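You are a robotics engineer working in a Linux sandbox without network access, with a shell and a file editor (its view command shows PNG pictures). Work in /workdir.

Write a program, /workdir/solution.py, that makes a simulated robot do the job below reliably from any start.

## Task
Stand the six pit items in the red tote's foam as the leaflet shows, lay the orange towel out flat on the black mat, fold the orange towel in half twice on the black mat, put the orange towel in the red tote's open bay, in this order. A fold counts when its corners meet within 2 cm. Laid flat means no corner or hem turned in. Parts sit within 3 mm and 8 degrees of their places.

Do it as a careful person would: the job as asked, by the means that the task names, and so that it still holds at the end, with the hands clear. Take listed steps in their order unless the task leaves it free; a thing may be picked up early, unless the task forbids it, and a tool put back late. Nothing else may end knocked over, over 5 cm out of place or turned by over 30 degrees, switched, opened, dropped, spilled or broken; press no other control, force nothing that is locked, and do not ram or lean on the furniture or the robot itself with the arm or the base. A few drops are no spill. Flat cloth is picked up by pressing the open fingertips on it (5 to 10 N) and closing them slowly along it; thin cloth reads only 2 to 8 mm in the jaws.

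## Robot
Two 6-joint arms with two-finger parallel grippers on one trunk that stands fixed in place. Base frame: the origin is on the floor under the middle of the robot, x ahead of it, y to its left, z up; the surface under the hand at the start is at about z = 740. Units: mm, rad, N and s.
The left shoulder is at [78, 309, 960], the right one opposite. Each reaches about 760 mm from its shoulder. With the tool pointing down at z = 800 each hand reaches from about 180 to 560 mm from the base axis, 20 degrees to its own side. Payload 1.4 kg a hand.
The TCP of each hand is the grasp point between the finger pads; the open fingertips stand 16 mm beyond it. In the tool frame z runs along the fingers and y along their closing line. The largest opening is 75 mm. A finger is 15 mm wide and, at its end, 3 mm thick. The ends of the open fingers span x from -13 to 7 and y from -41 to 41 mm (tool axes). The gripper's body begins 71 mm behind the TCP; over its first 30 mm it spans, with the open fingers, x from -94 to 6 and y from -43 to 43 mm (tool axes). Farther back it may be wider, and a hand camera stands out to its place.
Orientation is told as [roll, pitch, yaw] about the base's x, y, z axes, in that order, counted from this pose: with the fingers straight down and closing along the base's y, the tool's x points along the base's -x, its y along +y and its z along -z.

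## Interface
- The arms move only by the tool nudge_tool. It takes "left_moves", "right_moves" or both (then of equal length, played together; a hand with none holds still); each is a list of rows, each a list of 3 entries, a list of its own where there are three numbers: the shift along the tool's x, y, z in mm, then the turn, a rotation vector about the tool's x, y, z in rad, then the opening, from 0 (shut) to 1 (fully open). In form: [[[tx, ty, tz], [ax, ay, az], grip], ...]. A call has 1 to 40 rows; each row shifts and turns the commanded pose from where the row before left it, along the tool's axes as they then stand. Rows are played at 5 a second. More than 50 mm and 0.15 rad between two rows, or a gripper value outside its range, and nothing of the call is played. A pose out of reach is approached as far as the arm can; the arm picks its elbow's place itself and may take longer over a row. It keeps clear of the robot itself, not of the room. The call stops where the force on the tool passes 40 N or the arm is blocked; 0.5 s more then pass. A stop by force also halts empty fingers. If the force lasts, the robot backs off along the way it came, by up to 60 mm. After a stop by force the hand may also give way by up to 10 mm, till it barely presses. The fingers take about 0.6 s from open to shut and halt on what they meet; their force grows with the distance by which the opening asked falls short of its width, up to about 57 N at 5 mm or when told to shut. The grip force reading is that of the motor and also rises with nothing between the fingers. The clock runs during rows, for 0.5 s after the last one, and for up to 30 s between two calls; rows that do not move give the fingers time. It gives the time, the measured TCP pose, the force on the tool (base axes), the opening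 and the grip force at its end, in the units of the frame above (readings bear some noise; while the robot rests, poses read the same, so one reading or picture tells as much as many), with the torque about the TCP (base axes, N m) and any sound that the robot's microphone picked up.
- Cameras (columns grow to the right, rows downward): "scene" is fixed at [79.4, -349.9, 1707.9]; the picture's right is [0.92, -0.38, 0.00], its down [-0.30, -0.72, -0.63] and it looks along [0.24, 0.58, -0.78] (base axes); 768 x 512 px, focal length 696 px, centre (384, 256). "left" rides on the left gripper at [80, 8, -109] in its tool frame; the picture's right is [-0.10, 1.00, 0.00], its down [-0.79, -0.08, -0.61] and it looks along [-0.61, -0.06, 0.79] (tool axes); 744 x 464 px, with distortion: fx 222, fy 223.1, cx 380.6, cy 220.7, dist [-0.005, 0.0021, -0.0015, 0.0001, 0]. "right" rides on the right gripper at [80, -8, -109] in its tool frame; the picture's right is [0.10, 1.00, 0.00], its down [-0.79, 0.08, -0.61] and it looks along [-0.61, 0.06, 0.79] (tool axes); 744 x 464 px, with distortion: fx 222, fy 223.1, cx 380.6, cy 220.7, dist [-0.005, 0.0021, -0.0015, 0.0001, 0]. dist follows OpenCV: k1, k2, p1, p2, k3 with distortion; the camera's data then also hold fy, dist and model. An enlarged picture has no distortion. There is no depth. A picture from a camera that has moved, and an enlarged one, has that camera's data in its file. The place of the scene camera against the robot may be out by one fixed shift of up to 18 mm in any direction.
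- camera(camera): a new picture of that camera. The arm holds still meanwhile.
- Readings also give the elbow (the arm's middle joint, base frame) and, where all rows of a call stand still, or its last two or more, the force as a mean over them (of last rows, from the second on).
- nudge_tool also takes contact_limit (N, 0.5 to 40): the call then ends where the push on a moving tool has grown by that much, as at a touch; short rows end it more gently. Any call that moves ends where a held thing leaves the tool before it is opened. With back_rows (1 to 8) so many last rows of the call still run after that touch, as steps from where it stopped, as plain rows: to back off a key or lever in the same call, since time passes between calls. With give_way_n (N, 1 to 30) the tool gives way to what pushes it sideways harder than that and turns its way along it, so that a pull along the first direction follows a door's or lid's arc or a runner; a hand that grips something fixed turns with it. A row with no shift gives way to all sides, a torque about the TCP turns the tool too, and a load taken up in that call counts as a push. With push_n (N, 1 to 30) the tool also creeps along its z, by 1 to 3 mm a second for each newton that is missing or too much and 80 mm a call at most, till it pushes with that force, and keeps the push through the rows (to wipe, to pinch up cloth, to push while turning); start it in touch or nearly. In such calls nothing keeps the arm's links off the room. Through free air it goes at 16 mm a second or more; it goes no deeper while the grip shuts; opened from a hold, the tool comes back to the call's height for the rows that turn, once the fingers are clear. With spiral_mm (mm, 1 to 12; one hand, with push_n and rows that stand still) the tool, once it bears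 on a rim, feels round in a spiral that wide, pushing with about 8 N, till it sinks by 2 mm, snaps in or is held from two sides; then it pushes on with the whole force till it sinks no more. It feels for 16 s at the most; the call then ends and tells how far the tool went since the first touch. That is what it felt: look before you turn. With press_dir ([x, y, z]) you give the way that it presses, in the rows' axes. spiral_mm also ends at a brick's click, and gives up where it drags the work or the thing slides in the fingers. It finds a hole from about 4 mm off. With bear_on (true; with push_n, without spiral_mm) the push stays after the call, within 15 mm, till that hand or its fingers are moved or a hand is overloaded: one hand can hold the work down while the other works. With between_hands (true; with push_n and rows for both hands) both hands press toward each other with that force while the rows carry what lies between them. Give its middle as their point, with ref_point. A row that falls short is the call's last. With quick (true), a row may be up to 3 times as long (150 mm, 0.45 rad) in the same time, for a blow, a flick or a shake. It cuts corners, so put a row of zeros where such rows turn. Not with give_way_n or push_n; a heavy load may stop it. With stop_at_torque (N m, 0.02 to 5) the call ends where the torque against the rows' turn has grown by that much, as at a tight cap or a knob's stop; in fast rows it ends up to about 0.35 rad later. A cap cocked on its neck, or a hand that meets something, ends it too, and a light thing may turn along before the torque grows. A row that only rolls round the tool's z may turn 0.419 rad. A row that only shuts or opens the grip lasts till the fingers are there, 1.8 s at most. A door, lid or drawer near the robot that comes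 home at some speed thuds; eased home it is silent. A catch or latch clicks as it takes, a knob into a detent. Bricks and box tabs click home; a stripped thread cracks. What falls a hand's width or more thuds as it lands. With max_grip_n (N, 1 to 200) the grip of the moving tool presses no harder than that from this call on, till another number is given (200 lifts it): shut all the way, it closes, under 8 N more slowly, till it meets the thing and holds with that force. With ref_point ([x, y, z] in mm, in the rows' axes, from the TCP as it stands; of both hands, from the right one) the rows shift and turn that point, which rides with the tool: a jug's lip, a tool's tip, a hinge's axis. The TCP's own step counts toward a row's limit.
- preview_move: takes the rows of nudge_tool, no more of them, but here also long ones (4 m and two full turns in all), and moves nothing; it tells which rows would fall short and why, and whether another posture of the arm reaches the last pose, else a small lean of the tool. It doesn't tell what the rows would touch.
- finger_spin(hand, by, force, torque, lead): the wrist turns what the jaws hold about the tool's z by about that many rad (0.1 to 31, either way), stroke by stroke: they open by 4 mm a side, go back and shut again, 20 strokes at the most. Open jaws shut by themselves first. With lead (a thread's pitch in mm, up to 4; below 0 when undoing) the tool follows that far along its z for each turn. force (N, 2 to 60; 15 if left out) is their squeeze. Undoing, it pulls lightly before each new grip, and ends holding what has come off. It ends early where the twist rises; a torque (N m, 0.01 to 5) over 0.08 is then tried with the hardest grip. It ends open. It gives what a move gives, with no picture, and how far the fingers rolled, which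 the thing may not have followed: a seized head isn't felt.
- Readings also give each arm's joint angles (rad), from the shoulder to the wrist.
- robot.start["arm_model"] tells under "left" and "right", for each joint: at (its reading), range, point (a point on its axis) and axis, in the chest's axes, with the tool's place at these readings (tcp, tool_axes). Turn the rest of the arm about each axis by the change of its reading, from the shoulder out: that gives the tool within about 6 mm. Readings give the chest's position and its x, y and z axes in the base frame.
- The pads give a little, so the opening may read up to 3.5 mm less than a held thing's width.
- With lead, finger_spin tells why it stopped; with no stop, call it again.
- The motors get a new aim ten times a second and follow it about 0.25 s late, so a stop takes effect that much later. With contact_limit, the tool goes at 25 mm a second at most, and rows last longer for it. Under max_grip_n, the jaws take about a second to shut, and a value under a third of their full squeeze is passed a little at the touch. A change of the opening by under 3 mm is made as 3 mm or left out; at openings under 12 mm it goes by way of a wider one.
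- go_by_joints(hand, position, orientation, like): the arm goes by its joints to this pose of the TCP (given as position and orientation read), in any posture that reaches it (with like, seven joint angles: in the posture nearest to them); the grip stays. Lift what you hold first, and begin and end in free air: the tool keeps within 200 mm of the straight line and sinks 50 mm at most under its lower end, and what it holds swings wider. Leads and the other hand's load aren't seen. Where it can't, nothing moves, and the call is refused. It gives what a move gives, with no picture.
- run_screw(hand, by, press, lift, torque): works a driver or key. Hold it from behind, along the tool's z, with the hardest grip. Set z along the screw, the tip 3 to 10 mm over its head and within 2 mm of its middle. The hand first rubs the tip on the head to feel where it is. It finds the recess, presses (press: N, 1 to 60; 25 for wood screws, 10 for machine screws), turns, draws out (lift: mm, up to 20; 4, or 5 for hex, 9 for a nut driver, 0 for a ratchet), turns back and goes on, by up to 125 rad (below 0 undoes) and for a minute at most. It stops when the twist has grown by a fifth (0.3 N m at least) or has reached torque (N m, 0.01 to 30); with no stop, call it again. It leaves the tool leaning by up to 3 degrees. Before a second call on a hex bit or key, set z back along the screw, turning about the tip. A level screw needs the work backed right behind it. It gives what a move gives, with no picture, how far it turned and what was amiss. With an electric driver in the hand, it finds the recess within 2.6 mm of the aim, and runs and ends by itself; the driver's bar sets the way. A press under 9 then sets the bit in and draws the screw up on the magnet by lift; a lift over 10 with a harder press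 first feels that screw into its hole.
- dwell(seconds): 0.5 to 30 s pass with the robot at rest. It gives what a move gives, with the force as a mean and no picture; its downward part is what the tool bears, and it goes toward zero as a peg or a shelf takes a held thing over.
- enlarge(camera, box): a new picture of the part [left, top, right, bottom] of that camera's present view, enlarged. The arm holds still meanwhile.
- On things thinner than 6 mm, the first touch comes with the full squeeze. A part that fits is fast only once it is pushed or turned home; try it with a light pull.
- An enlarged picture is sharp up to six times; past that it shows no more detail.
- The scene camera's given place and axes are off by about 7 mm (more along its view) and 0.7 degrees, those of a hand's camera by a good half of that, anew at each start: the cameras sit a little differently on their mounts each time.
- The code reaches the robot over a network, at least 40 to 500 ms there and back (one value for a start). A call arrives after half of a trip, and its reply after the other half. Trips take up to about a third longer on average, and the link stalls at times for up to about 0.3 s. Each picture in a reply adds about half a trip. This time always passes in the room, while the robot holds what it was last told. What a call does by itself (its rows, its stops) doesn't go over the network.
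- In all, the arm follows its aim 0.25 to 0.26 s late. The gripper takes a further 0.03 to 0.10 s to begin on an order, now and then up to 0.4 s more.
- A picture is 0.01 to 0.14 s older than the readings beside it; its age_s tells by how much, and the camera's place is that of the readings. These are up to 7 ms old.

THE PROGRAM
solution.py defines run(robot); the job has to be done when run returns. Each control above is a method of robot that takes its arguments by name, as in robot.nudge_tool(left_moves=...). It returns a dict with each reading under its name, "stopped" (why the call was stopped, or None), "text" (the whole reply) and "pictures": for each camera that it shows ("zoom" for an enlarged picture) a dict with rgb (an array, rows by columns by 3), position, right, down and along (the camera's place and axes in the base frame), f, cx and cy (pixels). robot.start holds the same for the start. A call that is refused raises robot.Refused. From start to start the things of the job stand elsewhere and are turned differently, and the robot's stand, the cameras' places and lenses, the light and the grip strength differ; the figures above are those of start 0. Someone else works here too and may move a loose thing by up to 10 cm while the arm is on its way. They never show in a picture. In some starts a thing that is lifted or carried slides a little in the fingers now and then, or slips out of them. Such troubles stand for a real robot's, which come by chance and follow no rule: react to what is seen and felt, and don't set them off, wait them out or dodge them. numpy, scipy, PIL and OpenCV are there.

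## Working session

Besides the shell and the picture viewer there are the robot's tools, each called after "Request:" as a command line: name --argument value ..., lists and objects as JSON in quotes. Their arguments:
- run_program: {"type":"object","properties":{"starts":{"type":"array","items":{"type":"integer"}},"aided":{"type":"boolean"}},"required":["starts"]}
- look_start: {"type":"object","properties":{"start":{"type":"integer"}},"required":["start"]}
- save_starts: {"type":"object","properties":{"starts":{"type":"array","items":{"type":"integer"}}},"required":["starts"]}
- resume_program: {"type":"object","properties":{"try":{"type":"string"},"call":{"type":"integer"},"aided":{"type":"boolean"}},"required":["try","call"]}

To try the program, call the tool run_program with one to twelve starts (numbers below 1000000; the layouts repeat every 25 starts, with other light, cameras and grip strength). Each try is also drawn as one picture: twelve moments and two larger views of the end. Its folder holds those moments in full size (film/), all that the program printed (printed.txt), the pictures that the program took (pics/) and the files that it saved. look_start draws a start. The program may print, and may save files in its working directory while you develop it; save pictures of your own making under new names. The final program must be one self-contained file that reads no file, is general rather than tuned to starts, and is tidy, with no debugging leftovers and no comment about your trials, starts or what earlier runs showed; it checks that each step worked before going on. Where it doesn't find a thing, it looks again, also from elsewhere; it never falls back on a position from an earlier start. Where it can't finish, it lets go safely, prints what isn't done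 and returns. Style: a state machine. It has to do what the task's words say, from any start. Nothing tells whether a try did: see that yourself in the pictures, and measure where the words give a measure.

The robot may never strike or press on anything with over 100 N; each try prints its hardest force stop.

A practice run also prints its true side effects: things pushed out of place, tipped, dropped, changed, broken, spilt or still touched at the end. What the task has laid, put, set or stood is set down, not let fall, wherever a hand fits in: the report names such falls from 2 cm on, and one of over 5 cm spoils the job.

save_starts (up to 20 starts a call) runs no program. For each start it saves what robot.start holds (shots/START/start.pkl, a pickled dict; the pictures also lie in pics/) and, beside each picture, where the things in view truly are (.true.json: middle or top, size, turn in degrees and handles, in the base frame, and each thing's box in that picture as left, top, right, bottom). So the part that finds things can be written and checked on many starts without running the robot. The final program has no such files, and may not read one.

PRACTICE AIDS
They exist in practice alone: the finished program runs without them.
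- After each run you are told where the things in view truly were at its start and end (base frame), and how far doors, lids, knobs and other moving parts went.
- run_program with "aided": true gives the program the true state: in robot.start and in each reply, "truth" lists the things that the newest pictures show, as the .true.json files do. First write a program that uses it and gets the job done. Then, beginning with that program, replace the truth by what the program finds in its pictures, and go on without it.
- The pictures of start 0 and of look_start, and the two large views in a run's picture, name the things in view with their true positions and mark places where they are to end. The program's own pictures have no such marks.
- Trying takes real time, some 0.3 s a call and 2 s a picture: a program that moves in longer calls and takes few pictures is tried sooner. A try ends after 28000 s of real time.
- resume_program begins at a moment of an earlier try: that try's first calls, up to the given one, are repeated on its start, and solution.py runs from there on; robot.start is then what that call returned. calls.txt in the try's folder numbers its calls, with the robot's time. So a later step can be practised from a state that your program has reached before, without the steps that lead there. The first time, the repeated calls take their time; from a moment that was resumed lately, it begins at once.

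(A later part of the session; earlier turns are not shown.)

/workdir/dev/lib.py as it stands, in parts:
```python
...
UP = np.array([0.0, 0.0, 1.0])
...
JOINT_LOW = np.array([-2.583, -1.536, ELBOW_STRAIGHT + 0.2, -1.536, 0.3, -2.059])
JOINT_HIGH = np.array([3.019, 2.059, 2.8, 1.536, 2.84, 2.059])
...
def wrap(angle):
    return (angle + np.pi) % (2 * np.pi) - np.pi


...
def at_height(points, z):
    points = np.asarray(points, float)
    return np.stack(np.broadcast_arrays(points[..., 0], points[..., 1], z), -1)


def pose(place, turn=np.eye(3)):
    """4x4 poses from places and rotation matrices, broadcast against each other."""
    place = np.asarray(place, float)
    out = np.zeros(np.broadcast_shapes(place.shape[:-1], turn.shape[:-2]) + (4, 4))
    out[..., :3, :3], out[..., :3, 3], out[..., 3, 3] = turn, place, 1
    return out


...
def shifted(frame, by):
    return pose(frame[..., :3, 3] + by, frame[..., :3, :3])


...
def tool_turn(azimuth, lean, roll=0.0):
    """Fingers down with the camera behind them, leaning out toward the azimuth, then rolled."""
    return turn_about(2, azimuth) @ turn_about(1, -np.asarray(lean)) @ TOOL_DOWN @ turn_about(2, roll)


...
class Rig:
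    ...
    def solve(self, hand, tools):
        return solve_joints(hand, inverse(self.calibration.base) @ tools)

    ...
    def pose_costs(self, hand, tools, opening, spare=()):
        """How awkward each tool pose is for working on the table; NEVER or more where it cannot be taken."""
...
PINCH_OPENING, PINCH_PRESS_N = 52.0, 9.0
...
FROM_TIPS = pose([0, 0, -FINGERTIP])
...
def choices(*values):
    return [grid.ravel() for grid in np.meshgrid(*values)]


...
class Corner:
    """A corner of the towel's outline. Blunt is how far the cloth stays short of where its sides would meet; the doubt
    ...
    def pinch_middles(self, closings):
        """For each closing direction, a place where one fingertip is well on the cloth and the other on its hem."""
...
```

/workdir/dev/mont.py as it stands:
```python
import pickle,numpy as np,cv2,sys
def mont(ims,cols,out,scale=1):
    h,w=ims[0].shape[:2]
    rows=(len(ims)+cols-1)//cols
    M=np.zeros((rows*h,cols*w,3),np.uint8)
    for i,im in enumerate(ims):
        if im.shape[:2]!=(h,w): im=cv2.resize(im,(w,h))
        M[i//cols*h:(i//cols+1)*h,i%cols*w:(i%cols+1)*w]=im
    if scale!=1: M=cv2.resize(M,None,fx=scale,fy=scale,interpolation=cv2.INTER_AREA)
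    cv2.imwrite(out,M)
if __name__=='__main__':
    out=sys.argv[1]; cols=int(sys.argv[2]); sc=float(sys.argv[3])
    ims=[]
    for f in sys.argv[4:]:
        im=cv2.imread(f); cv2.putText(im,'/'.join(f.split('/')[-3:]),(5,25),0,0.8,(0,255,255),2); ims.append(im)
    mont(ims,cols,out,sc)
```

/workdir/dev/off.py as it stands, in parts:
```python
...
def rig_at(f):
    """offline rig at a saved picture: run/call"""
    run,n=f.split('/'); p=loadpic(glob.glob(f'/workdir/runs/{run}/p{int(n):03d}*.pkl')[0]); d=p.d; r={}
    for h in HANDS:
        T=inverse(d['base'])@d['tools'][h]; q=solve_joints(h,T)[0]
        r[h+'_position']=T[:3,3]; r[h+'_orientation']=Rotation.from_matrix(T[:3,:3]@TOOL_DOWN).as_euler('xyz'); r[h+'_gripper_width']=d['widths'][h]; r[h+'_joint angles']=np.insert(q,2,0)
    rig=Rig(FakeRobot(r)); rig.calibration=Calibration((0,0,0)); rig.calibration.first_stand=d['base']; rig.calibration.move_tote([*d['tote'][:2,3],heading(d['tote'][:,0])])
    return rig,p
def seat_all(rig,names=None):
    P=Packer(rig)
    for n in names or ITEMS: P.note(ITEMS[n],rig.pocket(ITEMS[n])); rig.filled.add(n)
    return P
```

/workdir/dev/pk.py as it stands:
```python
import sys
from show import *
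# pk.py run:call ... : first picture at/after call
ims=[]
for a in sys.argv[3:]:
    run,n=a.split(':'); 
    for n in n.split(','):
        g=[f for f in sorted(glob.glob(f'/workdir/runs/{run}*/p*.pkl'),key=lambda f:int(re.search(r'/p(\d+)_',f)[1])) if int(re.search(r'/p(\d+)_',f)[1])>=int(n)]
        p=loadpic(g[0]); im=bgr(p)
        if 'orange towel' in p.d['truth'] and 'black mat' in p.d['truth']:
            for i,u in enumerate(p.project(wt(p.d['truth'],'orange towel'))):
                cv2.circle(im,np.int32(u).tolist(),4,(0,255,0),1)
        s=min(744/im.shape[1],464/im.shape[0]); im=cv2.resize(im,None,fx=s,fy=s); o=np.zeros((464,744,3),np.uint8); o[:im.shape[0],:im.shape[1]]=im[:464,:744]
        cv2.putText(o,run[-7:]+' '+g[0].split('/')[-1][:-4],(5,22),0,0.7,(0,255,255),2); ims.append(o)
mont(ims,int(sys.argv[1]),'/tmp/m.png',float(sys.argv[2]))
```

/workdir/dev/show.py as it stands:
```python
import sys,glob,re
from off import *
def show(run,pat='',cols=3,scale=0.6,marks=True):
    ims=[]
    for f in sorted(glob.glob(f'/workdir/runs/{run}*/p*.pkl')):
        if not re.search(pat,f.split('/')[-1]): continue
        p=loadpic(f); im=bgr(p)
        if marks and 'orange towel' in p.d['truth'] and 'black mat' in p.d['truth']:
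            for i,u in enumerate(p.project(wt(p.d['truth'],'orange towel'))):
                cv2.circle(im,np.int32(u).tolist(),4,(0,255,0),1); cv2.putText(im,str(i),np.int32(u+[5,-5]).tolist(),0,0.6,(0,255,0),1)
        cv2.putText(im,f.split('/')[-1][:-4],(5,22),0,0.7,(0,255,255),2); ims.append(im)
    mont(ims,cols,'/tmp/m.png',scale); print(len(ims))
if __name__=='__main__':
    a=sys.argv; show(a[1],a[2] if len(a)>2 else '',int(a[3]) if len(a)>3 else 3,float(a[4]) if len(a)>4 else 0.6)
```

View /tmp/m.png

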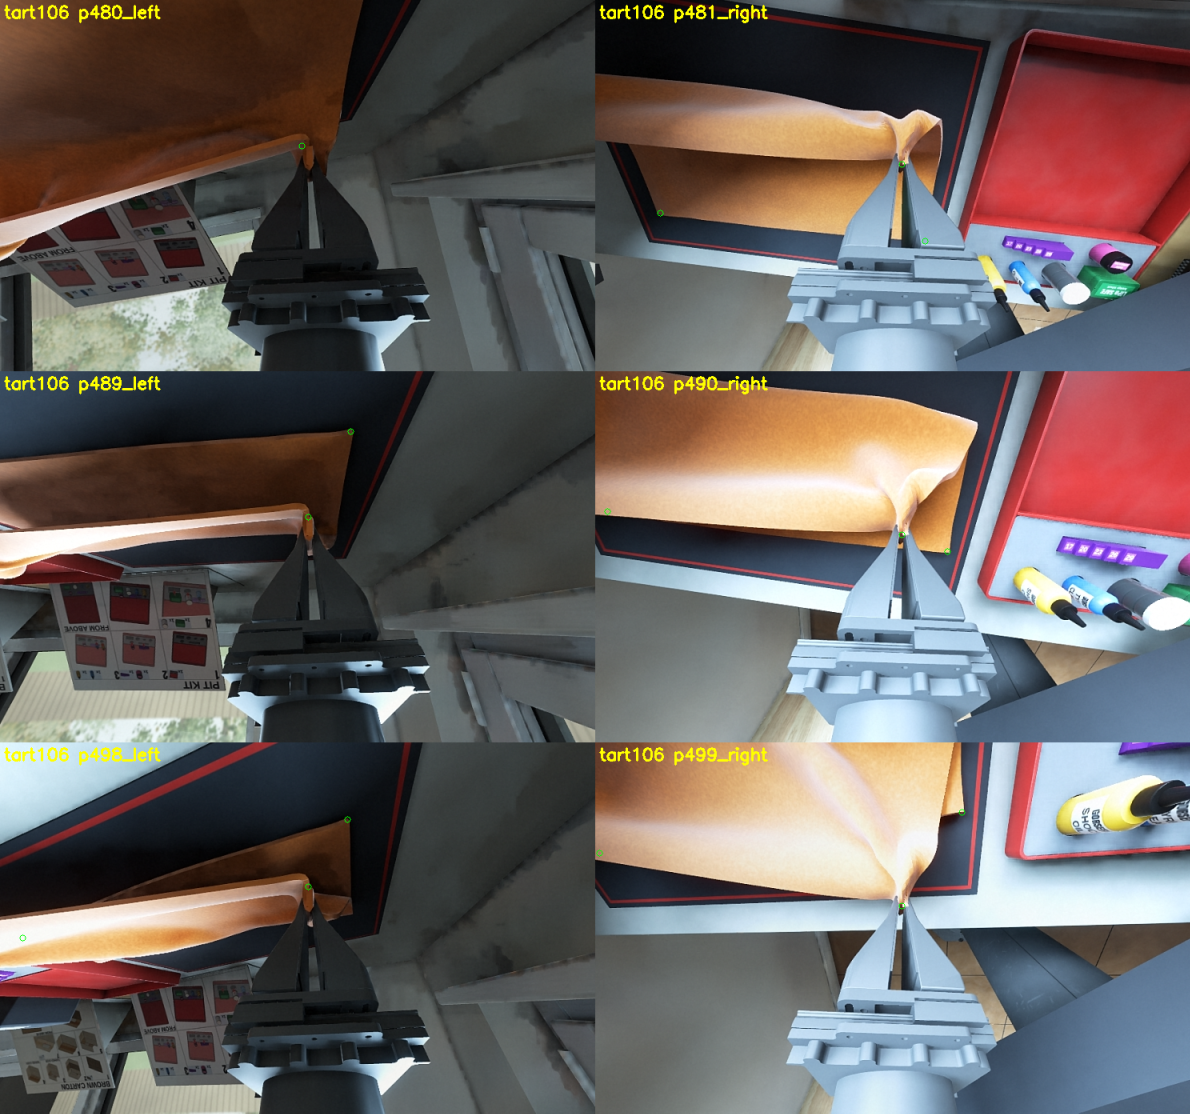

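```bash
cd /workdir/dev; cat off.py | head -60; cat > t_hem.py <<'E'
from off import *
for run in ('084_start106/466','084_start109/577'):
    rig=rig_at(run); rig=rig[0] if isinstance(rig,tuple) else rig; seat_all(rig)
    for place in ((-160,-216),(-150,-200),(-135,-190)):
        corner=Corner(np.array(place,float),np.pi/4); hand='right'; closing=np.pi/2
        azimuth, lean = choices(np.radians(np.arange(0, 360, 10)) + (closing or 0), np.radians(np.arange(-18, 50, 6)))
        poses = pose(at_height(corner.pinch_middles(azimuth + np.pi / 2), 0.0), tool_turn(azimuth, lean))
        costs = rig.pose_costs(hand, shifted(poses @ FROM_TIPS, 8 * UP), PINCH_OPENING, spare=("towel",))
        costs += 2 * abs(np.cos(azimuth - closing)) + 1.2 * (1 - lean * np.cos(azimuth - corner.inward))
        for sel in (np.cos(azimuth)>0,np.cos(azimuth)<0):
            i=np.where(sel,costs,1e9).argmin(); print(run,place,np.degrees([wrap(azimuth[i]),lean[i]]).round(),costs[i].round(2),rig.solve(hand,poses[i]@FROM_TIPS)[0].round(2))
print(JOINT_LOW,JOINT_HIGH)
E
python3 build.py; python3 t_hem.py
```

```text
import pickle,json,glob,time,sys
from lib import *
from mont import mont
np.set_printoptions(suppress=True,linewidth=200)
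def wt(T,name):
    m=T['black mat']; W=inverse(flat_pose(m['top'][0],m['top'][1],np.radians(m['yaw']+90),742.)); t=T[name]
    if 'own_corners' in t: return carry(W,np.array(t['own_corners']))
    c=carry(W,np.array([t['centre']]))[0]; return flat_pose(c[0],c[1],np.radians(t['yaw']-m['yaw']-90),t['foot_top_z'][0]-742)
class FakeRobot:
    Refused=ValueError
    def __init__(s,d): s.start=d
def start(s):
    import os
    fn=f'/tmp/st{s}.pkl'
    d=pickle.load(open(f'/workdir/shots/{s}/start.pkl','rb')); T={}
    for f in glob.glob(f'/workdir/shots/{s}/pics/*.true.json'):
        for t in json.load(open(f))['things']: T[t['name']]=t
    rig=Rig(FakeRobot(d)); pics=[Picture(d['pictures'][c],c) for c in('scene','left','right')]
    if os.path.exists(fn):
        rig.calibration,X=pickle.load(open(fn,'rb'))
        for p,x in zip(pics,X): p.frame,p.hidden,p.locked=x
        return rig,pics,T
    rig.calibrate(pics)
    pickle.dump((rig.calibration,[(p.frame,p.hidden,p.locked) for p in pics]),open(fn,'wb'))
    return rig,pics,T
def loadpic(f):
    d=pickle.load(open(f,'rb'))
    p=Picture(dict(rgb=cv2.imdecode(d['rgb'],1),f=d['focal'][0],fy=d['focal'][1],cx=d['centre'][0]+.5,cy=d['centre'][1]+.5,dist=d['dist'],right=[1,0,0],down=[0,1,0],along=[0,0,1],position=[0,0,0]),d['camera'])
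    p.frame=d['frame']; p.hidden=cv2.imdecode(d['hidden'],0); p.locked=d['locked']; p.d=d; p.orange=towel_pixels(p); p.covered=cv2.imdecode(d['covered'],0) if 'covered' in d else cv2.dilate(p.hidden,np.ones((9,9)))
    add_bleached(p); return p
def bgr(p): return np.ascontiguousarray(p.rgb[...,::-1].astype(np.uint8))
def rig_at(f):
    """offline rig at a saved picture: run/call"""
    run,n=f.split('/'); p=loadpic(glob.glob(f'/workdir/runs/{run}/p{int(n):03d}*.pkl')[0]); d=p.d; r={}
    for h in HANDS:
        T=inverse(d['base'])@d['tools'][h]; q=solve_joints(h,T)[0]
        r[h+'_position']=T[:3,3]; r[h+'_orientation']=Rotation.from_matrix(T[:3,:3]@TOOL_DOWN).as_euler('xyz'); r[h+'_gripper_width']=d['widths'][h]; r[h+'_joint angles']=np.insert(q,2,0)
    rig=Rig(FakeRobot(r)); rig.calibration=Calibration((0,0,0)); rig.calibration.first_stand=d['base']; rig.calibration.move_tote([*d['tote'][:2,3],heading(d['tote'][:,0])])
    return rig,p
def seat_all(rig,names=None):
    P=Packer(rig)
    for n in names or ITEMS: P.note(ITEMS[n],rig.pocket(ITEMS[n])); rig.filled.add(n)
    return PTraceback (most recent call last):
  File "/workdir/dev/t_hem.py", line 3, in <module>
    rig=rig_at(run); rig=rig[0] if isinstance(rig,tuple) else rig; seat_all(rig)
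  File "/workdir/dev/off.py", line 34, in rig_at
    run,n=f.split('/'); p=loadpic(glob.glob(f'/workdir/runs/{run}/p{int(n):03d}*.pkl')[0]); d=p.d; r={}
                                  ~~~~~~~~~~~~~~~~~~~~~~~~~~~~~~~~~~~~~~~~~~~~~~~~~~~~^^^
IndexError: list index out of range
```

```bash
cd /workdir/dev; sed -i "s#'084_start106/466','084_start109/577'#'084_start106/463',#" t_hem.py; python3 t_hem.py; for r in 106 109; do grep -E "STATE (find_mates|lay_under)|PINCH|corner \[" ../runs/084_start$r/log.txt | grep -B3 -A16 "STATE lay_under" | cut -c1-130 | tail -42; done | head -70
```

```text
084_start106/463 (-160, -216) [ 0. 24.] 1.19 [0.93 0.73 1.77 0.72 1.98 1.73]
084_start106/463 (-160, -216) [-180.  -18.] 1.16 [ 1.09  0.84  1.68  0.73  1.86 -1.25]
084_start106/463 (-150, -200) [ 0. 24.] 1.19 [0.9  0.77 1.69 0.74 1.98 1.7 ]
084_start106/463 (-150, -200) [-180.  -18.] 1.16 [ 1.06  0.87  1.61  0.75  1.86 -1.29]
084_start106/463 (-135, -190) [ 0. 24.] 1.19 [0.86 0.79 1.65 0.74 1.98 1.66]
084_start106/463 (-135, -190) [-180.  -18.] 1.16 [ 1.02  0.89  1.58  0.75  1.87 -1.33]
[-2.583      -1.536       0.44017101 -1.536       0.3        -2.059     ] [3.019 2.059 2.8   1.536 2.84  2.059]
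  PINCH left [-70. 141.] closing 76.0 lean 30.0 width 4.1 tips [-70. 141.  63.] true [-30, 42, 3] [-18, 6, 62]
--
  PINCH left [-146.  134.] closing 91.0 lean 24.0 width 7.1 tips [-149.  125.   21.] true [-17, -8, 25]
  corner [-167. -225.] true-seen [4, -1, 3]
  PINCH right [-155. -203.] closing -89.0 lean -18.0 width 4.4 tips [-152. -199.   31.] true [-8, 2, 28]
STATE lay_under   call 726 real 2559
STATE find_mates   call 730 real 2574
  UNSEEN corner [-31. 197.] true-seen [-40, 31, 4] [72, -40, 94]
  UNSEEN corner [ -31. -199.] true-seen [-84, 29, 3] [75, 38, 91]
  UNSEEN corner [-66. 197.] true-seen [-5, 31, 4] [78, -36, 73]
  UNSEEN corner [ -66. -199.] true-seen [-49, 30, 3] [77, 41, 72]
  corner [-70. 230.] true-seen [-1, -2, 4] [45, -69, 47]
  UNSEEN corner [-101. -199.] true-seen [-14, 30, 3] [76, 43, 58]
  UNSEEN corner [-102.  231.] true-seen [30, -3, 4] [72, -52, 70]
  UNSEEN corner [-139. -197.] true-seen [24, 28, 3] [77, 53, 60]
  corner [-72. 229.] true-seen [0, -1, 4] [6, -49, 57]
  UNSEEN corner [-174. -197.] true-seen [59, 28, 3] [76, 53, 57]
  corner [-72. 228.] true-seen [-1, -1, 4] [28, -51, 64]
  UNSEEN corner [-214. -195.] true-seen [97, 26, 3] [86, 59, 60]
  corner [-68. 222.] true-seen [-1, -1, 3] [13, -49, 51]
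  UNSEEN corner [-251. -193.] true-seen [92, 57, 52]
  PINCH left [-30. 165.] closing 75.0 lean 42.0 width 4.4 tips [-30. 165.  84.] true [-39, 56, 3] [-12, 5, 85]
--
  PINCH left [-141.  145.] closing 89.0 lean 24.0 width 6.1 tips [-144.  137.   23.] true [-15, -9, 30]
  corner [-166. -215.] true-seen [3, 1, 3]
  PINCH right [-152. -192.] closing -91.0 lean -18.0 width 3.7 tips [-152. -180.   33.] true [-9, 13, 33]
STATE lay_under   call 813 real 2858
STATE find_mates   call 817 real 2883
  UNSEEN corner [-31. 197.] true-seen [73, -46, 93] [-31, 23, 3]
  UNSEEN corner [ -33. -199.] true-seen [81, 45, 96] [-72, 24, 3]
  UNSEEN corner [-66. 197.] true-seen [79, -43, 78] [4, 22, 3]
  UNSEEN corner [ -68. -199.] true-seen [78, 48, 74] [-37, 24, 3]
  corner [-61. 220.] true-seen [37, -64, 53] [-1, -1, 3]
  UNSEEN corner [-103. -199.] true-seen [77, 48, 61] [-2, 24, 3]
  UNSEEN corner [-93. 221.] true-seen [74, -55, 75] [31, -2, 3]
  UNSEEN corner [-141. -197.] true-seen [79, 58, 64] [36, 22, 3]
  corner [-60. 223.] true-seen [2, -56, 54] [-2, -4, 3]
  UNSEEN corner [-176. -197.] true-seen [79, 56, 60] [70, 22, 3]
  corner [-60. 221.] true-seen [28, -58, 73] [-2, -2, 3]
  UNSEEN corner [-217. -194.] true-seen [90, 60, 64]
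  corner [-59. 215.] true-seen [22, -54, 65] [-1, -1, 3]
  UNSEEN corner [-254. -192.] true-seen
  PINCH left [-146.  143.] closing 92.0 lean 24.0 width 4.1 tips [-150.  136.   24.] true [-15, -9, 28]
  corner [-161. -214.] true-seen [5, 2, 8]
  PINCH right [-145. -192.] closing -88.0 lean -18.0 width 3.3 tips [-146. -180.   32.] true [-12, 12, 29]
STATE lay_under   call 585 real 1980
STATE find_mates   call 589 real 1998
  UNSEEN corner [-36. 197.] true-seen [74, -47, 73] [-48, 23, 3]
  UNSEEN corner [ -41. -199.] true-seen [81, 44, 87] [-41, 26, 3]
  UNSEEN corner [-71. 197.] true-seen [76, -44, 68] [-14, 22, 3]
  UNSEEN corner [ -76. -199.] true-seen [84, 47, 73] [-6, 26, 3]
  UNSEEN corner [-106.  197.] true-seen [76, -43, 72] [21, 22, 3]
  UNSEEN corner [-111. -199.] true-seen [84, 46, 60] [29, 26, 3]
  corner [-82. 222.] true-seen [15, -66, 60] [-3, -3, 3]
  UNSEEN corner [-146. -199.] true-seen [84, 46, 56] [64, 26, 3]
  corner [-83. 221.] true-seen [36, -52, 70] [-2, -2, 3]
  UNSEEN corner [-186. -196.] true-seen [89, 57, 63] [103, 23, 3]
  corner [-80. 219.] true-seen [27, -54, 59] [-1, -1, 3]
  UNSEEN corner [-223. -194.] true-seen [94, 56, 60]
  corner [-76. 216.] true-seen [19, -54, 57] [-2, 0, 3]
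  UNSEEN corner [-256. -192.] true-seen
  PINCH left [-46. 157.] closing 76.0 lean 31.0 width 4.1 tips [-46. 157.  64.] true [-11, 4, 67] [-32, 59, 3]
```

```bash
cd /workdir; for r in runs/08[124]_*; do g=$(grep -E "GAP" $r/log.txt | cut -c1-110); [ -n "$g" ] && { echo "== $r"; grep -E "GAP|NEAT [12]|BOX 0.[0-5]" $r/log.txt | grep -B1 -A1 GAP | grep -v "^--" | cut -c1-100; }; done | head -120
```

```text
== runs/081_start76
  BOX 0.48 [ -6. -17.] [401. 141.] (-67,-218 0.0T) (-77,183 2.1T) (63,184 0.0) (69,-217 0.0)
   GAP survey pairs [[-1, -1, 6], [-2, -10, 6]] at [ -67. -214.    5.]
  NEAT 1 True cut [6, 5, 1, 1]
  BOX 0.24 [-7. 77.] [208. 144.] (-77,-28 0.0) (-73,180 2.6T) (66,169 0.6) (63,-10 0.4)
   GAP survey 25 [[-2, -9, 6], [1, 16, 20], [3, -2, 23]] at [-77. 164.   3.]
  NEAT 2 True cut [2, 4, 18, 11]
  BOX 0.24 [  38. -391.] [206. 142.] (-33,-490 0.7) (-24,-285 1.6T) (115,-298 1.3) (103,-487 1.1)
   GAP survey 17 [[-1, -6, 6], [2, 8, 17], [-1, -9, 21]] at [ -27. -293.    5.]
== runs/081_start79
  BOX 0.58 [-53. -44.] [405. 171.] (-142,-240 0.3T) (-129,137 0.3) (42,155 0.0) (20,-246 0.1) (-12,-
   GAP survey pairs [[79, 18, 2], [63, -2, 6]] at [-142. -240.    6.]
  NEAT 1 False cut [7, 24, 6, 1]
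  BOX 0.58 [-33. -29.] [404. 172.] (-130,155 0.0T) (40,178 0.0) (57,-224 0.4) (-87,-235 1.9T)
   GAP survey pairs [[39, 18, 9], [69, 13, 5]] at [ -97. -237.    5.]
  NEAT 1 False cut [9, 9, 11, 2]
== runs/081_start85
  BOX 0.47 [-64. -25.] [401. 140.] (-133,-224 10.6T) (10,178 2.4) (2,-223 0.1)
   GAP survey pairs [[1, 9, 6], [14, -2, 6]] at [-133. -222.    3.]
  NEAT 1 True cut [5, 15, 5, 3]
  BOX 0.46 [-67. -38.] [397. 140.] (-135,-233 8.7T) (8,161 1.8) (-4,-237 0.2)
   GAP survey pairs [[-5, 7, 4], [15, -2, 6]] at [-134. -232.    4.]
  NEAT 1 True cut [8, 16, 3, 2]
  BOX 0.47 [-68. -51.] [398. 140.] (-134,141 6.1T) (7,150 1.9) (-6,-252 0.0)
   GAP survey pairs [[-9, 6, 6], [14, -1, 6]] at [-133. -242.    2.]
  NEAT 1 True cut [12, 8, 5, 3]
  BOX 0.22 [-68.  57.] [205. 136.] (-133,-48 0.0) (-126,154 2.3T) (-9,160 6.3) (6,-37 0.0)
   GAP survey 30 [[13, -3, 5], [7, 19, 9], [11, -11, 17]] at [-137.  134.    3.]
  NEAT 2 True cut [1, 17, 6, 6]
  BOX 0.25 [  46. -374.] [213. 155.] (-41,-469 0.5) (5,-260 2.7T) (139,-302 2.3) (95,-477 1.8)
   GAP survey 29 [[12, -2, 6], [10, -2, 17], [20, 21, 26]] at [ -18. -284.    5.]
== runs/081_start88
  BOX 0.53 [-100.    6.] [409. 156.] (-160,-204 0.0T) (-186,187 4.3T) (-141,192 3.5) (-102,196 1.5) 
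   GAP survey pairs [[50, 15, 2], [28, -13, 9]] at [-162. -203.    7.]
  NEAT 1 False cut [1, 22, 2, 4]
  BOX 0.48 [-82. -21.] [403. 155.] (-118,-223 3.0T) (-157,172 3.4) (-120,161 2.2) (-113,162 5.3) (-5
   GAP survey pairs [[1, 3, 6], [36, 13, 13]] at [-115. -223.    3.]
  NEAT 1 False cut [12, 26, 20, 10]
== runs/081_start93
  BOX 0.52 [-36.   4.] [408. 159.] (-117,-183 0.0T) (-98,209 5.6T) (37,203 0.8) (42,-203 1.4)
   GAP survey pairs [[55, 6, 4], [5, -27, 6]] at [-118. -187.    5.]
  NEAT 1 False cut [18, 15, 1, 12]
  BOX 0.52 [-38.  -6.] [400. 157.] (-100,-204 6.1T) (-110,189 0.0T) (46,193 0.6) (35,-202 0.7)
   GAP survey pairs [[3, 14, 8], [51, 0, 4]] at [ -99. -208.    3.]
  NEAT 1 False cut [21, 7, 10, 1]
  BOX 0.47 [-16.  -1.] [401. 141.] (-85,-193 0.0T) (-82,197 6.6T) (56,200 0.0) (54,-204 0.5)
   GAP survey pairs [[-3, 6, 5], [-1, -21, 7]] at [ -84. -199.    3.]
  NEAT 1 True cut [10, 6, 1, 1]
  BOX 0.23 [-16.  86.] [200. 139.] (-88,-12 0.0) (-80,185 6.0T) (57,178 0.0) (52,-8 0.6)
   GAP survey 25 [[-2, -18, 7], [2, 7, 26], [1, -10, 37]] at [-82. 178.   3.]
  NEAT 2 True cut [1, 5, 9, 7]
  BOX 0.23 [  31. -385.] [205. 141.] (-24,-490 9.2) (-34,-288 2.1T) (99,-284 0.8) (105,-466 1.8)
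   GAP survey 15 [[0, -5, 8], [1, -4, 21], [3, 10, 23]] at [ -44. -298.    5.]
== runs/081_start95
  BOX 0.50 [-81.  25.] [408. 155.] (-153,214 0.0T) (1,227 0.9) (-9,-176 0.0)
   GAP survey pairs [[-2, 5, 6], [37, -3, 7]] at [-146. -180.    3.]
  NEAT 1 False cut [31, 19, 5, 2]
== runs/081_start96
  BOX 0.47 [-20. -13.] [402. 145.] (-89,185 2.5T) (45,190 0.0) (60,-203 0.0) (-66,-220 1.4T)
   GAP survey pairs [[4, -1, 8], [-5, -27, 7]] at [ -75. -211.    3.]
  NEAT 1 True cut [15, 10, 9, 1]
  BOX 0.24 [-27.  86.] [208. 143.] (-92,-22 0.0) (-97,186 2.3T) (37,182 0.1) (45,-3 0.1)
   GAP survey 33 [[-5, -19, 6], [-9, 14, 17], [-12, -12, 23]] at [-91. 173.   3.]
  NEAT 2 True cut [1, 5, 13, 12]
  BOX 0.24 [  26. -380.] [207. 149.] (-44,-483 0.1) (-40,-277 2.4T) (102,-284 1.6) (91,-477 0.8)
   GAP survey 24 [[-6, -14, 7], [-8, 6, 17], [-14, -18, 23]] at [ -35. -283.    5.]
== runs/082_start93
  BOX 0.47 [-23.   0.] [402. 143.] (-92,-189 0.0T) (-89,205 8.8T) (54,200 0.0) (45,-205 0.9)
   GAP survey pairs [[-3, 6, 10], [-5, -7, 4]] at [ -94. -195.    4.]
  NEAT 1 True cut [10, 6, 1, 1]
  BOX 0.22 [-33.  88.] [195. 139.] (-101,-7 0.0) (-98,187 8.8T) (41,180 0.7) (33,-2 0.0)
   GAP survey 17 [[-6, -6, 5], [-11, 0, 20], [-11, -14, 24]] at [-88. 187.   3.]
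  NEAT 2 True cut [6, 2, 10, 3]
  BOX 0.22 [  29. -384.] [198. 136.] (-25,-485 0.0) (-40,-287 2.6T) (97,-287 1.2) (99,-469 1.1)
   GAP survey 18 [[-3, -1, 6], [-11, 2, 19], [-13, -13, 23]] at [ -32. -289.    5.]
== runs/084_start100
  BOX 0.48 [ -1. -29.] [404. 139.] (-68,-228 3.4T) (-68,172 4.5T) (66,170 0.0) (70,-231 0.3)
   GAP survey pairs [[2, 24, 2], [4, 3, 5]] at [ -68. -229.    7.]
  NEAT 1 True cut [5, 9, 3, 6]
  BOX 0.23 [-2. 53.] [198. 140.] (-70,-46 1.2) (-67,149 0.0T) (69,150 0.3) (65,-41 1.4)
   GAP survey 7 [[5, 6, 3], [5, 6, 16], [3, 5, 22]] at [-73. 143.   3.]
  NEAT 2 True cut [3, 5, 9, 2]
  BOX 0.22 [  38. -376.] [197. 140.] (-23,-477 1.1) (-35,-314 4.6) (-30,-283 3.1T) (115,-282 3.2) (1
   GAP survey 8 [[3, 6, 4], [6, 6, 16], [3, 1, 20]] at [ -36. -287.    5.]
== runs/084_start102
  BOX 0.47 [ 2. 22.] [400. 142.] (-79,-166 0.7T) (-46,226 1.1T) (88,212 0.0) (59,-184 0.6)
   GAP survey pairs [[-1, 14, 9], [0, 2, 5]] at [ -78. -173.    3.]
  NEAT 1 True cut [11, 9, 1, 4]
  BOX 0.23 [ 10. 118.] [201. 140.] (-67,25 0.0) (-48,222 2.9T) (90,204 0.0) (67,18 0.3)
   GAP survey 10 [[0, 5, 5], [7, 8, 18], [6, -1, 24]] at [-51. 217.   3.]
  NEAT 2 True cut [4, 6, 10, 6]
  BOX 0.24 [  40. -381.] [203. 143.] (-30,-482 0.1) (-26,-280 1.6T) (116,-284 0.4) (108,-476 1.4)
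   GAP survey 10 [[1, 6, 5], [6, 9, 15], [4, -1, 22]] at [ -30. -287.    5.]
== runs/084_start112
  BOX 0.47 [-32. -11.] [409. 143.] (-88,-199 1.8T) (-103,189 5.3T) (33,189 0.0) (46,-219 4.5)
   GAP survey pairs [[-2, 18, 5], [8, 4, 5]] at [ -88. -210.    4.]
  NEAT 1 True cut [21, 10, 4, 7]
  BOX 0.24 [-35.  85.] [202. 143.] (-101,-19 1.1) (-108,185 7.0T) (32,170 1.9) (40,3 1.3)
   GAP survey 22 [[7, 4, 4], [4, -14, 20], [4, -18, 25]] at [-110.  180.    4.]
  NEAT 2 True cut [2, 7, 16, 13]
  BOX 0.25 [  36. -389.] [199. 149.] (-32,-492 9.0) (-39,-294 1.9T) (99,-300 1.5) (114,-470 1.7)
   GAP survey 23 [[5, 3, 5], [2, -16, 16], [1, -20, 21]] at [ -40. -289.    5.]
== runs/084_start113
  BOX 0.45 [-100.   21.] [402. 137.] (-166,213 0.9T) (-36,218 0.5) (-26,-177 0.8)
   GAP survey pairs [[1, 17, 6], [3, 4, 4]] at [-165. -180.    8.]
  NEAT 1 True cut [14, 10, 2, 6]
  BOX 0.24 [-100.  109.] [201. 147.] (-173,10 19.7) (-168,207 15.9T) (-24,207 1.2) (-38,15 2.1)
   GAP survey 11 [[2, 6, 5], [6, 10, 12], [5, 4, 22]] at [-172.  200.    3.]
  NEAT 2 True cut [5, 8, 16, 0]
  BOX 0.24 [-102.  108.] [202. 145.] (-174,8 16.1) (-169,206 16.4T) (-24,208 1.7) (-42,13 2.4)
   GAP survey 11 [[2, 6, 5], [6, 10, 12], [5, 4, 22]] at [-172.  200.    3.]
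  NEAT 2 True cut [5, 8, 17, 0]
  BOX 0.25 [  55. -356.] [201. 145.] (-8,-459 0.8) (-20,-260 0.6T) (123,-253 0.5) (128,-445 2.2)
   GAP survey 9 [[1, 6, 5], [4, 9, 16], [2, 2, 20]] at [ -21. -266.    5.]
== runs/084_start114
  BOX 0.47 [-28.  -6.] [401. 139.] (-89,-205 7.2T) (-94,195 0.0T) (39,194 0.0) (46,-206 0.1)
   GAP survey pairs [[0, 12, 10], [-4, 2, 5]] at [ -89. -206.   11.]
  NEAT 1 True cut [5, 5, 1, 3]
  BOX 0.23 [-29.  92.] [200. 141.] (-98,-9 0.0) (-100,187 0.9T) (42,187 0.0) (39,-1 0.8)
   GAP survey 8 [[-3, 3, 6], [-2, 7, 13], [-5, -1, 20]] at [-95. 183.   3.]
```

```bash
cd /workdir/dev; for r in 112 121 100 114; do ./T 084_start$r 150 | sed -n '/STATE take_hem/,/STATE take_ridge/p' | grep -v "^TOWEL\|UNSEEN" | tail -32 | cut -c1-150; echo; done
```

```text
STATE take_hem call 317 real 958
 corner [-145 -187] true-seen [0,-4,3]
 corner [-145 194] true-seen [0,-3,3]
 corner [-142 -191] true-seen [-3,0,3]
 PINCH right [-132 -170] closing 90.0 lean 24.0 width 5.8 tips [-136 -175 27] true [-19,-6,23]
 corner [-158 175] true-seen [2,-1,3]
 PINCH left [-139 154] closing 90.0 lean 30.0 width 4.2 tips [-140 147 34] true [-16,-9,37]
STATE lay_under call 334 real 1023
 LAY l [-130 166 280] [ 55 166 90] at [ 59 153 87] r [-130 -166 280] [ 55 -166 90] at [ 59 -159 102]
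STATE find_mates call 338 real 1046
 corner [-99 188] true-seen [38,-37,65] [-3,-2,6]
 corner [ -86 -211] true-seen [24,51,58] [-2,1,4]
STATE bring_down call 350 real 1085
 corner [ -86 -211] true-seen [37,44,64] [-2,1,4]
 corner [-99 187] true-seen [19,-40,44] [-3,-1,6]
 corner [ -87 -211] true-seen [11,48,37] [-1,1,4]
STATE check_folds call 360 real 1124
 BOX 0.47 [-32 -11] [409 143] (-88,-199 1.8T) (-103,189 5.3T) (33,189 0.0) (46,-219 4.5)
 GAP survey pairs [[-2,18,5],[8,4,5]] at [ -88 -210 4]
 NEAT 1 True cut [21,10,4,7]
STATE take_end call 370 real 1149
 corner [ -88 -199] true-seen [-2,7,9] [0,-11,4]
 corner [-103 189] true-seen [9,1,8] [1,-3,3]
 PINCH left [ -43 -185] closing 92.0 lean 24.0 width 7.3 tips [ -44 -179 35] true [-45,-5,61] [-31,-24,29]
STATE carry_over call 377 real 1181
 corner [-106 172] true-seen [15,-81,98] [7,3,8] [-1,-1,4]
 corner [-105 173] true-seen [12,-56,71] [6,2,8] [-2,-2,4] [30,-96,63]
STATE check_folds call 388 real 1251
 BOX 0.24 [-35 85] [202 143] (-101,-19 1.1) (-108,185 7.0T) (32,170 1.9) (40,3 1.3)
 GAP survey 22 [[7,4,4],[4,-14,20],[4,-18,25]] at [-110 180 4]
 NEAT 2 True cut [2,7,16,13]
STATE take_ridge call 394 real 1269

 corner [-146 206] true-seen [-3,-1,7]
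 corner [-153 -178] true-seen [-4,1,3]
 PINCH right [-139 -156] closing 89.0 lean 18.0 width 7.4 tips [-144 -158 28] true [-20,-5,24]
 corner [-159 186] true-seen [-2,1,8]
 PINCH left [-142 166] closing 89.0 lean 18.0 width 4.8 tips [-148 155 30] true [-21,-13,27]
STATE lay_under call 608 real 2370
 LAY l [-130 166 280] [ 55 166 90] at [ 56 166 88] r [-130 -166 280] [ 55 -166 90] at [ 57 -148 106]
STATE find_mates call 612 real 2388
 corner [-74 198] true-seen [45,-35,58] [-1,0,3]
 corner [ -71 -197] true-seen [46,49,47] [-1,1,4]
STATE bring_down call 621 real 2412
 corner [-75 198] true-seen [43,-34,60] [0,0,3]
 corner [ -71 -197] true-seen [44,50,54] [-1,1,4]
 corner [-77 199] true-seen [17,-28,43] [-1,-1,3]
 corner [ -69 -197] true-seen [13,58,42] [-3,1,4]
STATE check_folds call 631 real 2437
 BOX 0.46 [-11 7] [398 139] (-70,-189 5.5T) (-84,199 7.1T) (51,209 0.2) (67,-190 0.0)
 GAP survey pairs [[3,10,9],[1,-13,7]] at [ -71 -195 3]
 NEAT 1 True cut [8,7,1,2]
STATE take_end call 638 real 2448
 corner [ -70 -189] true-seen [2,4,12] [-1,-6,3]
 corner [-84 199] true-seen [1,-13,10] [0,0,3]
 PINCH left [ -26 -169] closing 92.0 lean 6.0 width 8.1 tips [ -28 -167 31] true [-37,-14,47] [-31,-25,27]
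STATE carry_over call 646 real 2482
 corner [-84 177] true-seen [0,-9,13] [-2,3,3]
 corner [-85 178] true-seen [13,-103,87] [1,-10,13] [-1,2,3]
 corner [-85 180] true-seen [11,-76,64] [1,-12,13] [-1,0,3] [11,-90,55]
STATE check_folds call 657 real 2522
 BOX 0.23 [-13 93] [205 143] (-81,-12 0.0) (-75,193 10.0T) (57,183 0.3) (58,1 0.4)
 GAP survey 23 [[2,-10,8],[6,13,18],[0,-4,21]] at [-86 181 3]
 NEAT 2 True cut [1,7,12,14]
STATE take_ridge call 663 real 2531

 corner [-157 167] true-seen [-3,-1,3]
 PINCH left [-143 145] closing 89.0 lean 24.0 width 4.2 tips [-146 135 28] true [-17,-9,33]
STATE lay_under call 487 real 2096
 LAY l [-100 153 280] [ 85 153 90] at [ 85 147 75] r [-100 -183 280] [ 85 -183 90] at [ 81 -180 97]
STATE find_mates call 491 real 2114
 corner [ -62 -226] true-seen [1,1,7]
 corner [ -62 -225] true-seen [64,37,48] [0,0,7]
 corner [ -62 -225] true-seen [67,33,61] [0,0,7]
 corner [-66 170] true-seen [31,-31,67] [-1,0,6]
 corner [ -62 -225] true-seen [61,35,50] [0,0,7]
STATE bring_down call 503 real 2152
 corner [-65 170] true-seen [37,-34,68] [-2,0,6]
 corner [ -62 -225] true-seen [61,35,66] [0,0,7]
 corner [-65 172] true-seen [12,-33,51] [-3,-2,6]
 corner [ -61 -226] true-seen [40,42,37] [-1,1,7]
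STATE check_folds call 513 real 2176
 BOX 0.48 [ -1 -29] [404 139] (-68,-228 3.4T) (-68,172 4.5T) (66,170 0.0) (70,-231 0.3)
 GAP survey pairs [[2,24,2],[4,3,5]] at [ -68 -229 7]
 NEAT 1 True cut [5,9,3,6]
STATE take_end call 517 real 2182
 corner [ -68 -228] true-seen [2,23,9] [0,-1,7]
 corner [-68 172] true-seen [3,0,8] [-1,-3,3]
 PINCH left [ -23 -206] closing 91.0 lean 6.0 width 7.2 tips [ -26 -209 38] true [-48,-7,69] [-34,-34,34]
STATE carry_over call 526 real 2214
 corner [-71 148] true-seen [3,-1,7] [-2,-6,4]
 corner [-71 148] true-seen [6,-75,93] [3,-1,7] [-2,-6,4]
 corner [-70 150] true-seen [6,-48,71] [2,-3,7] [-3,-8,4] [21,-92,59]
STATE check_folds call 537 real 2246
 BOX 0.23 [-2 53] [198 140] (-70,-46 1.2) (-67,149 0.0T) (69,150 0.3) (65,-41 1.4)
 GAP survey 7 [[5,6,3],[5,6,16],[3,5,22]] at [-73 143 3]
 NEAT 2 True cut [3,5,9,2]
STATE take_ridge call 543 real 2255

 corner [-158 -190] true-seen [-2,1,3]
 PINCH right [-147 -168] closing 88.0 lean 18.0 width 4.2 tips [-150 -169 27] true [-16,-1,32]
 corner [-161 177] true-seen [-3,-1,6]
 corner [-160 176] true-seen [-4,0,6]
 PINCH left [-149 155] closing 88.0 lean 12.0 width 3.6 tips [-153 145 30] true [-17,-10,37]
STATE lay_under call 406 real 1633
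 LAY l [-130 165 280] [ 55 165 90] at [ 52 160 84] r [-130 -165 280] [ 55 -165 90] at [ 51 -153 91]
STATE find_mates call 410 real 1656
 corner [-92 191] true-seen [0,0,3] [63,-32,70]
 corner [ -86 -208] true-seen [-2,2,12] [56,58,54]
STATE bring_down call 419 real 1694
 corner [-92 191] true-seen [0,0,3] [36,-37,72]
 corner [ -85 -207] true-seen [-3,1,12] [37,51,66]
 corner [-91 191] true-seen [-1,0,3] [9,-32,53]
 corner [ -83 -207] true-seen [-5,1,12] [7,58,50]
STATE check_folds call 429 real 1726
 BOX 0.47 [-28 -6] [401 139] (-89,-205 7.2T) (-94,195 0.0T) (39,194 0.0) (46,-206 0.1)
 GAP survey pairs [[0,12,10],[-4,2,5]] at [ -89 -206 11]
 NEAT 1 True cut [5,5,1,3]
STATE take_end call 436 real 1740
 corner [ -89 -205] true-seen [0,-1,11] [0,11,21]
 corner [-94 195] true-seen [1,-4,3] [-3,-2,8]
 PINCH left [ -44 -178] closing 91.0 lean 0.0 width 8.1 tips [ -45 -179 36] true [-35,-29,37] [-45,-21,51]
STATE carry_over call 443 real 1770
 corner [-96 183] true-seen [1,-3,3] [-2,-1,9]
 corner [-96 183] true-seen [1,-3,3] [4,-77,100] [-2,-1,9]
 corner [-95 183] true-seen [0,-3,3] [16,-84,67] [3,-45,74] [-3,-1,9]
STATE check_folds call 454 real 1818
 BOX 0.23 [-29 92] [200 141] (-98,-9 0.0) (-100,187 0.9T) (42,187 0.0) (39,-1 0.8)
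 GAP survey 8 [[-3,3,6],[-2,7,13],[-5,-1,20]] at [-95 183 3]
 NEAT 2 True cut [3,6,11,5]
STATE take_ridge call 457 real 1823
```

```bash
cd /workdir/dev; python3 pk.py 3 0.7 084_start121:626,635,648,660,664 084_start112:391,395 084_start114:433,445
```

```text
(no output)
```

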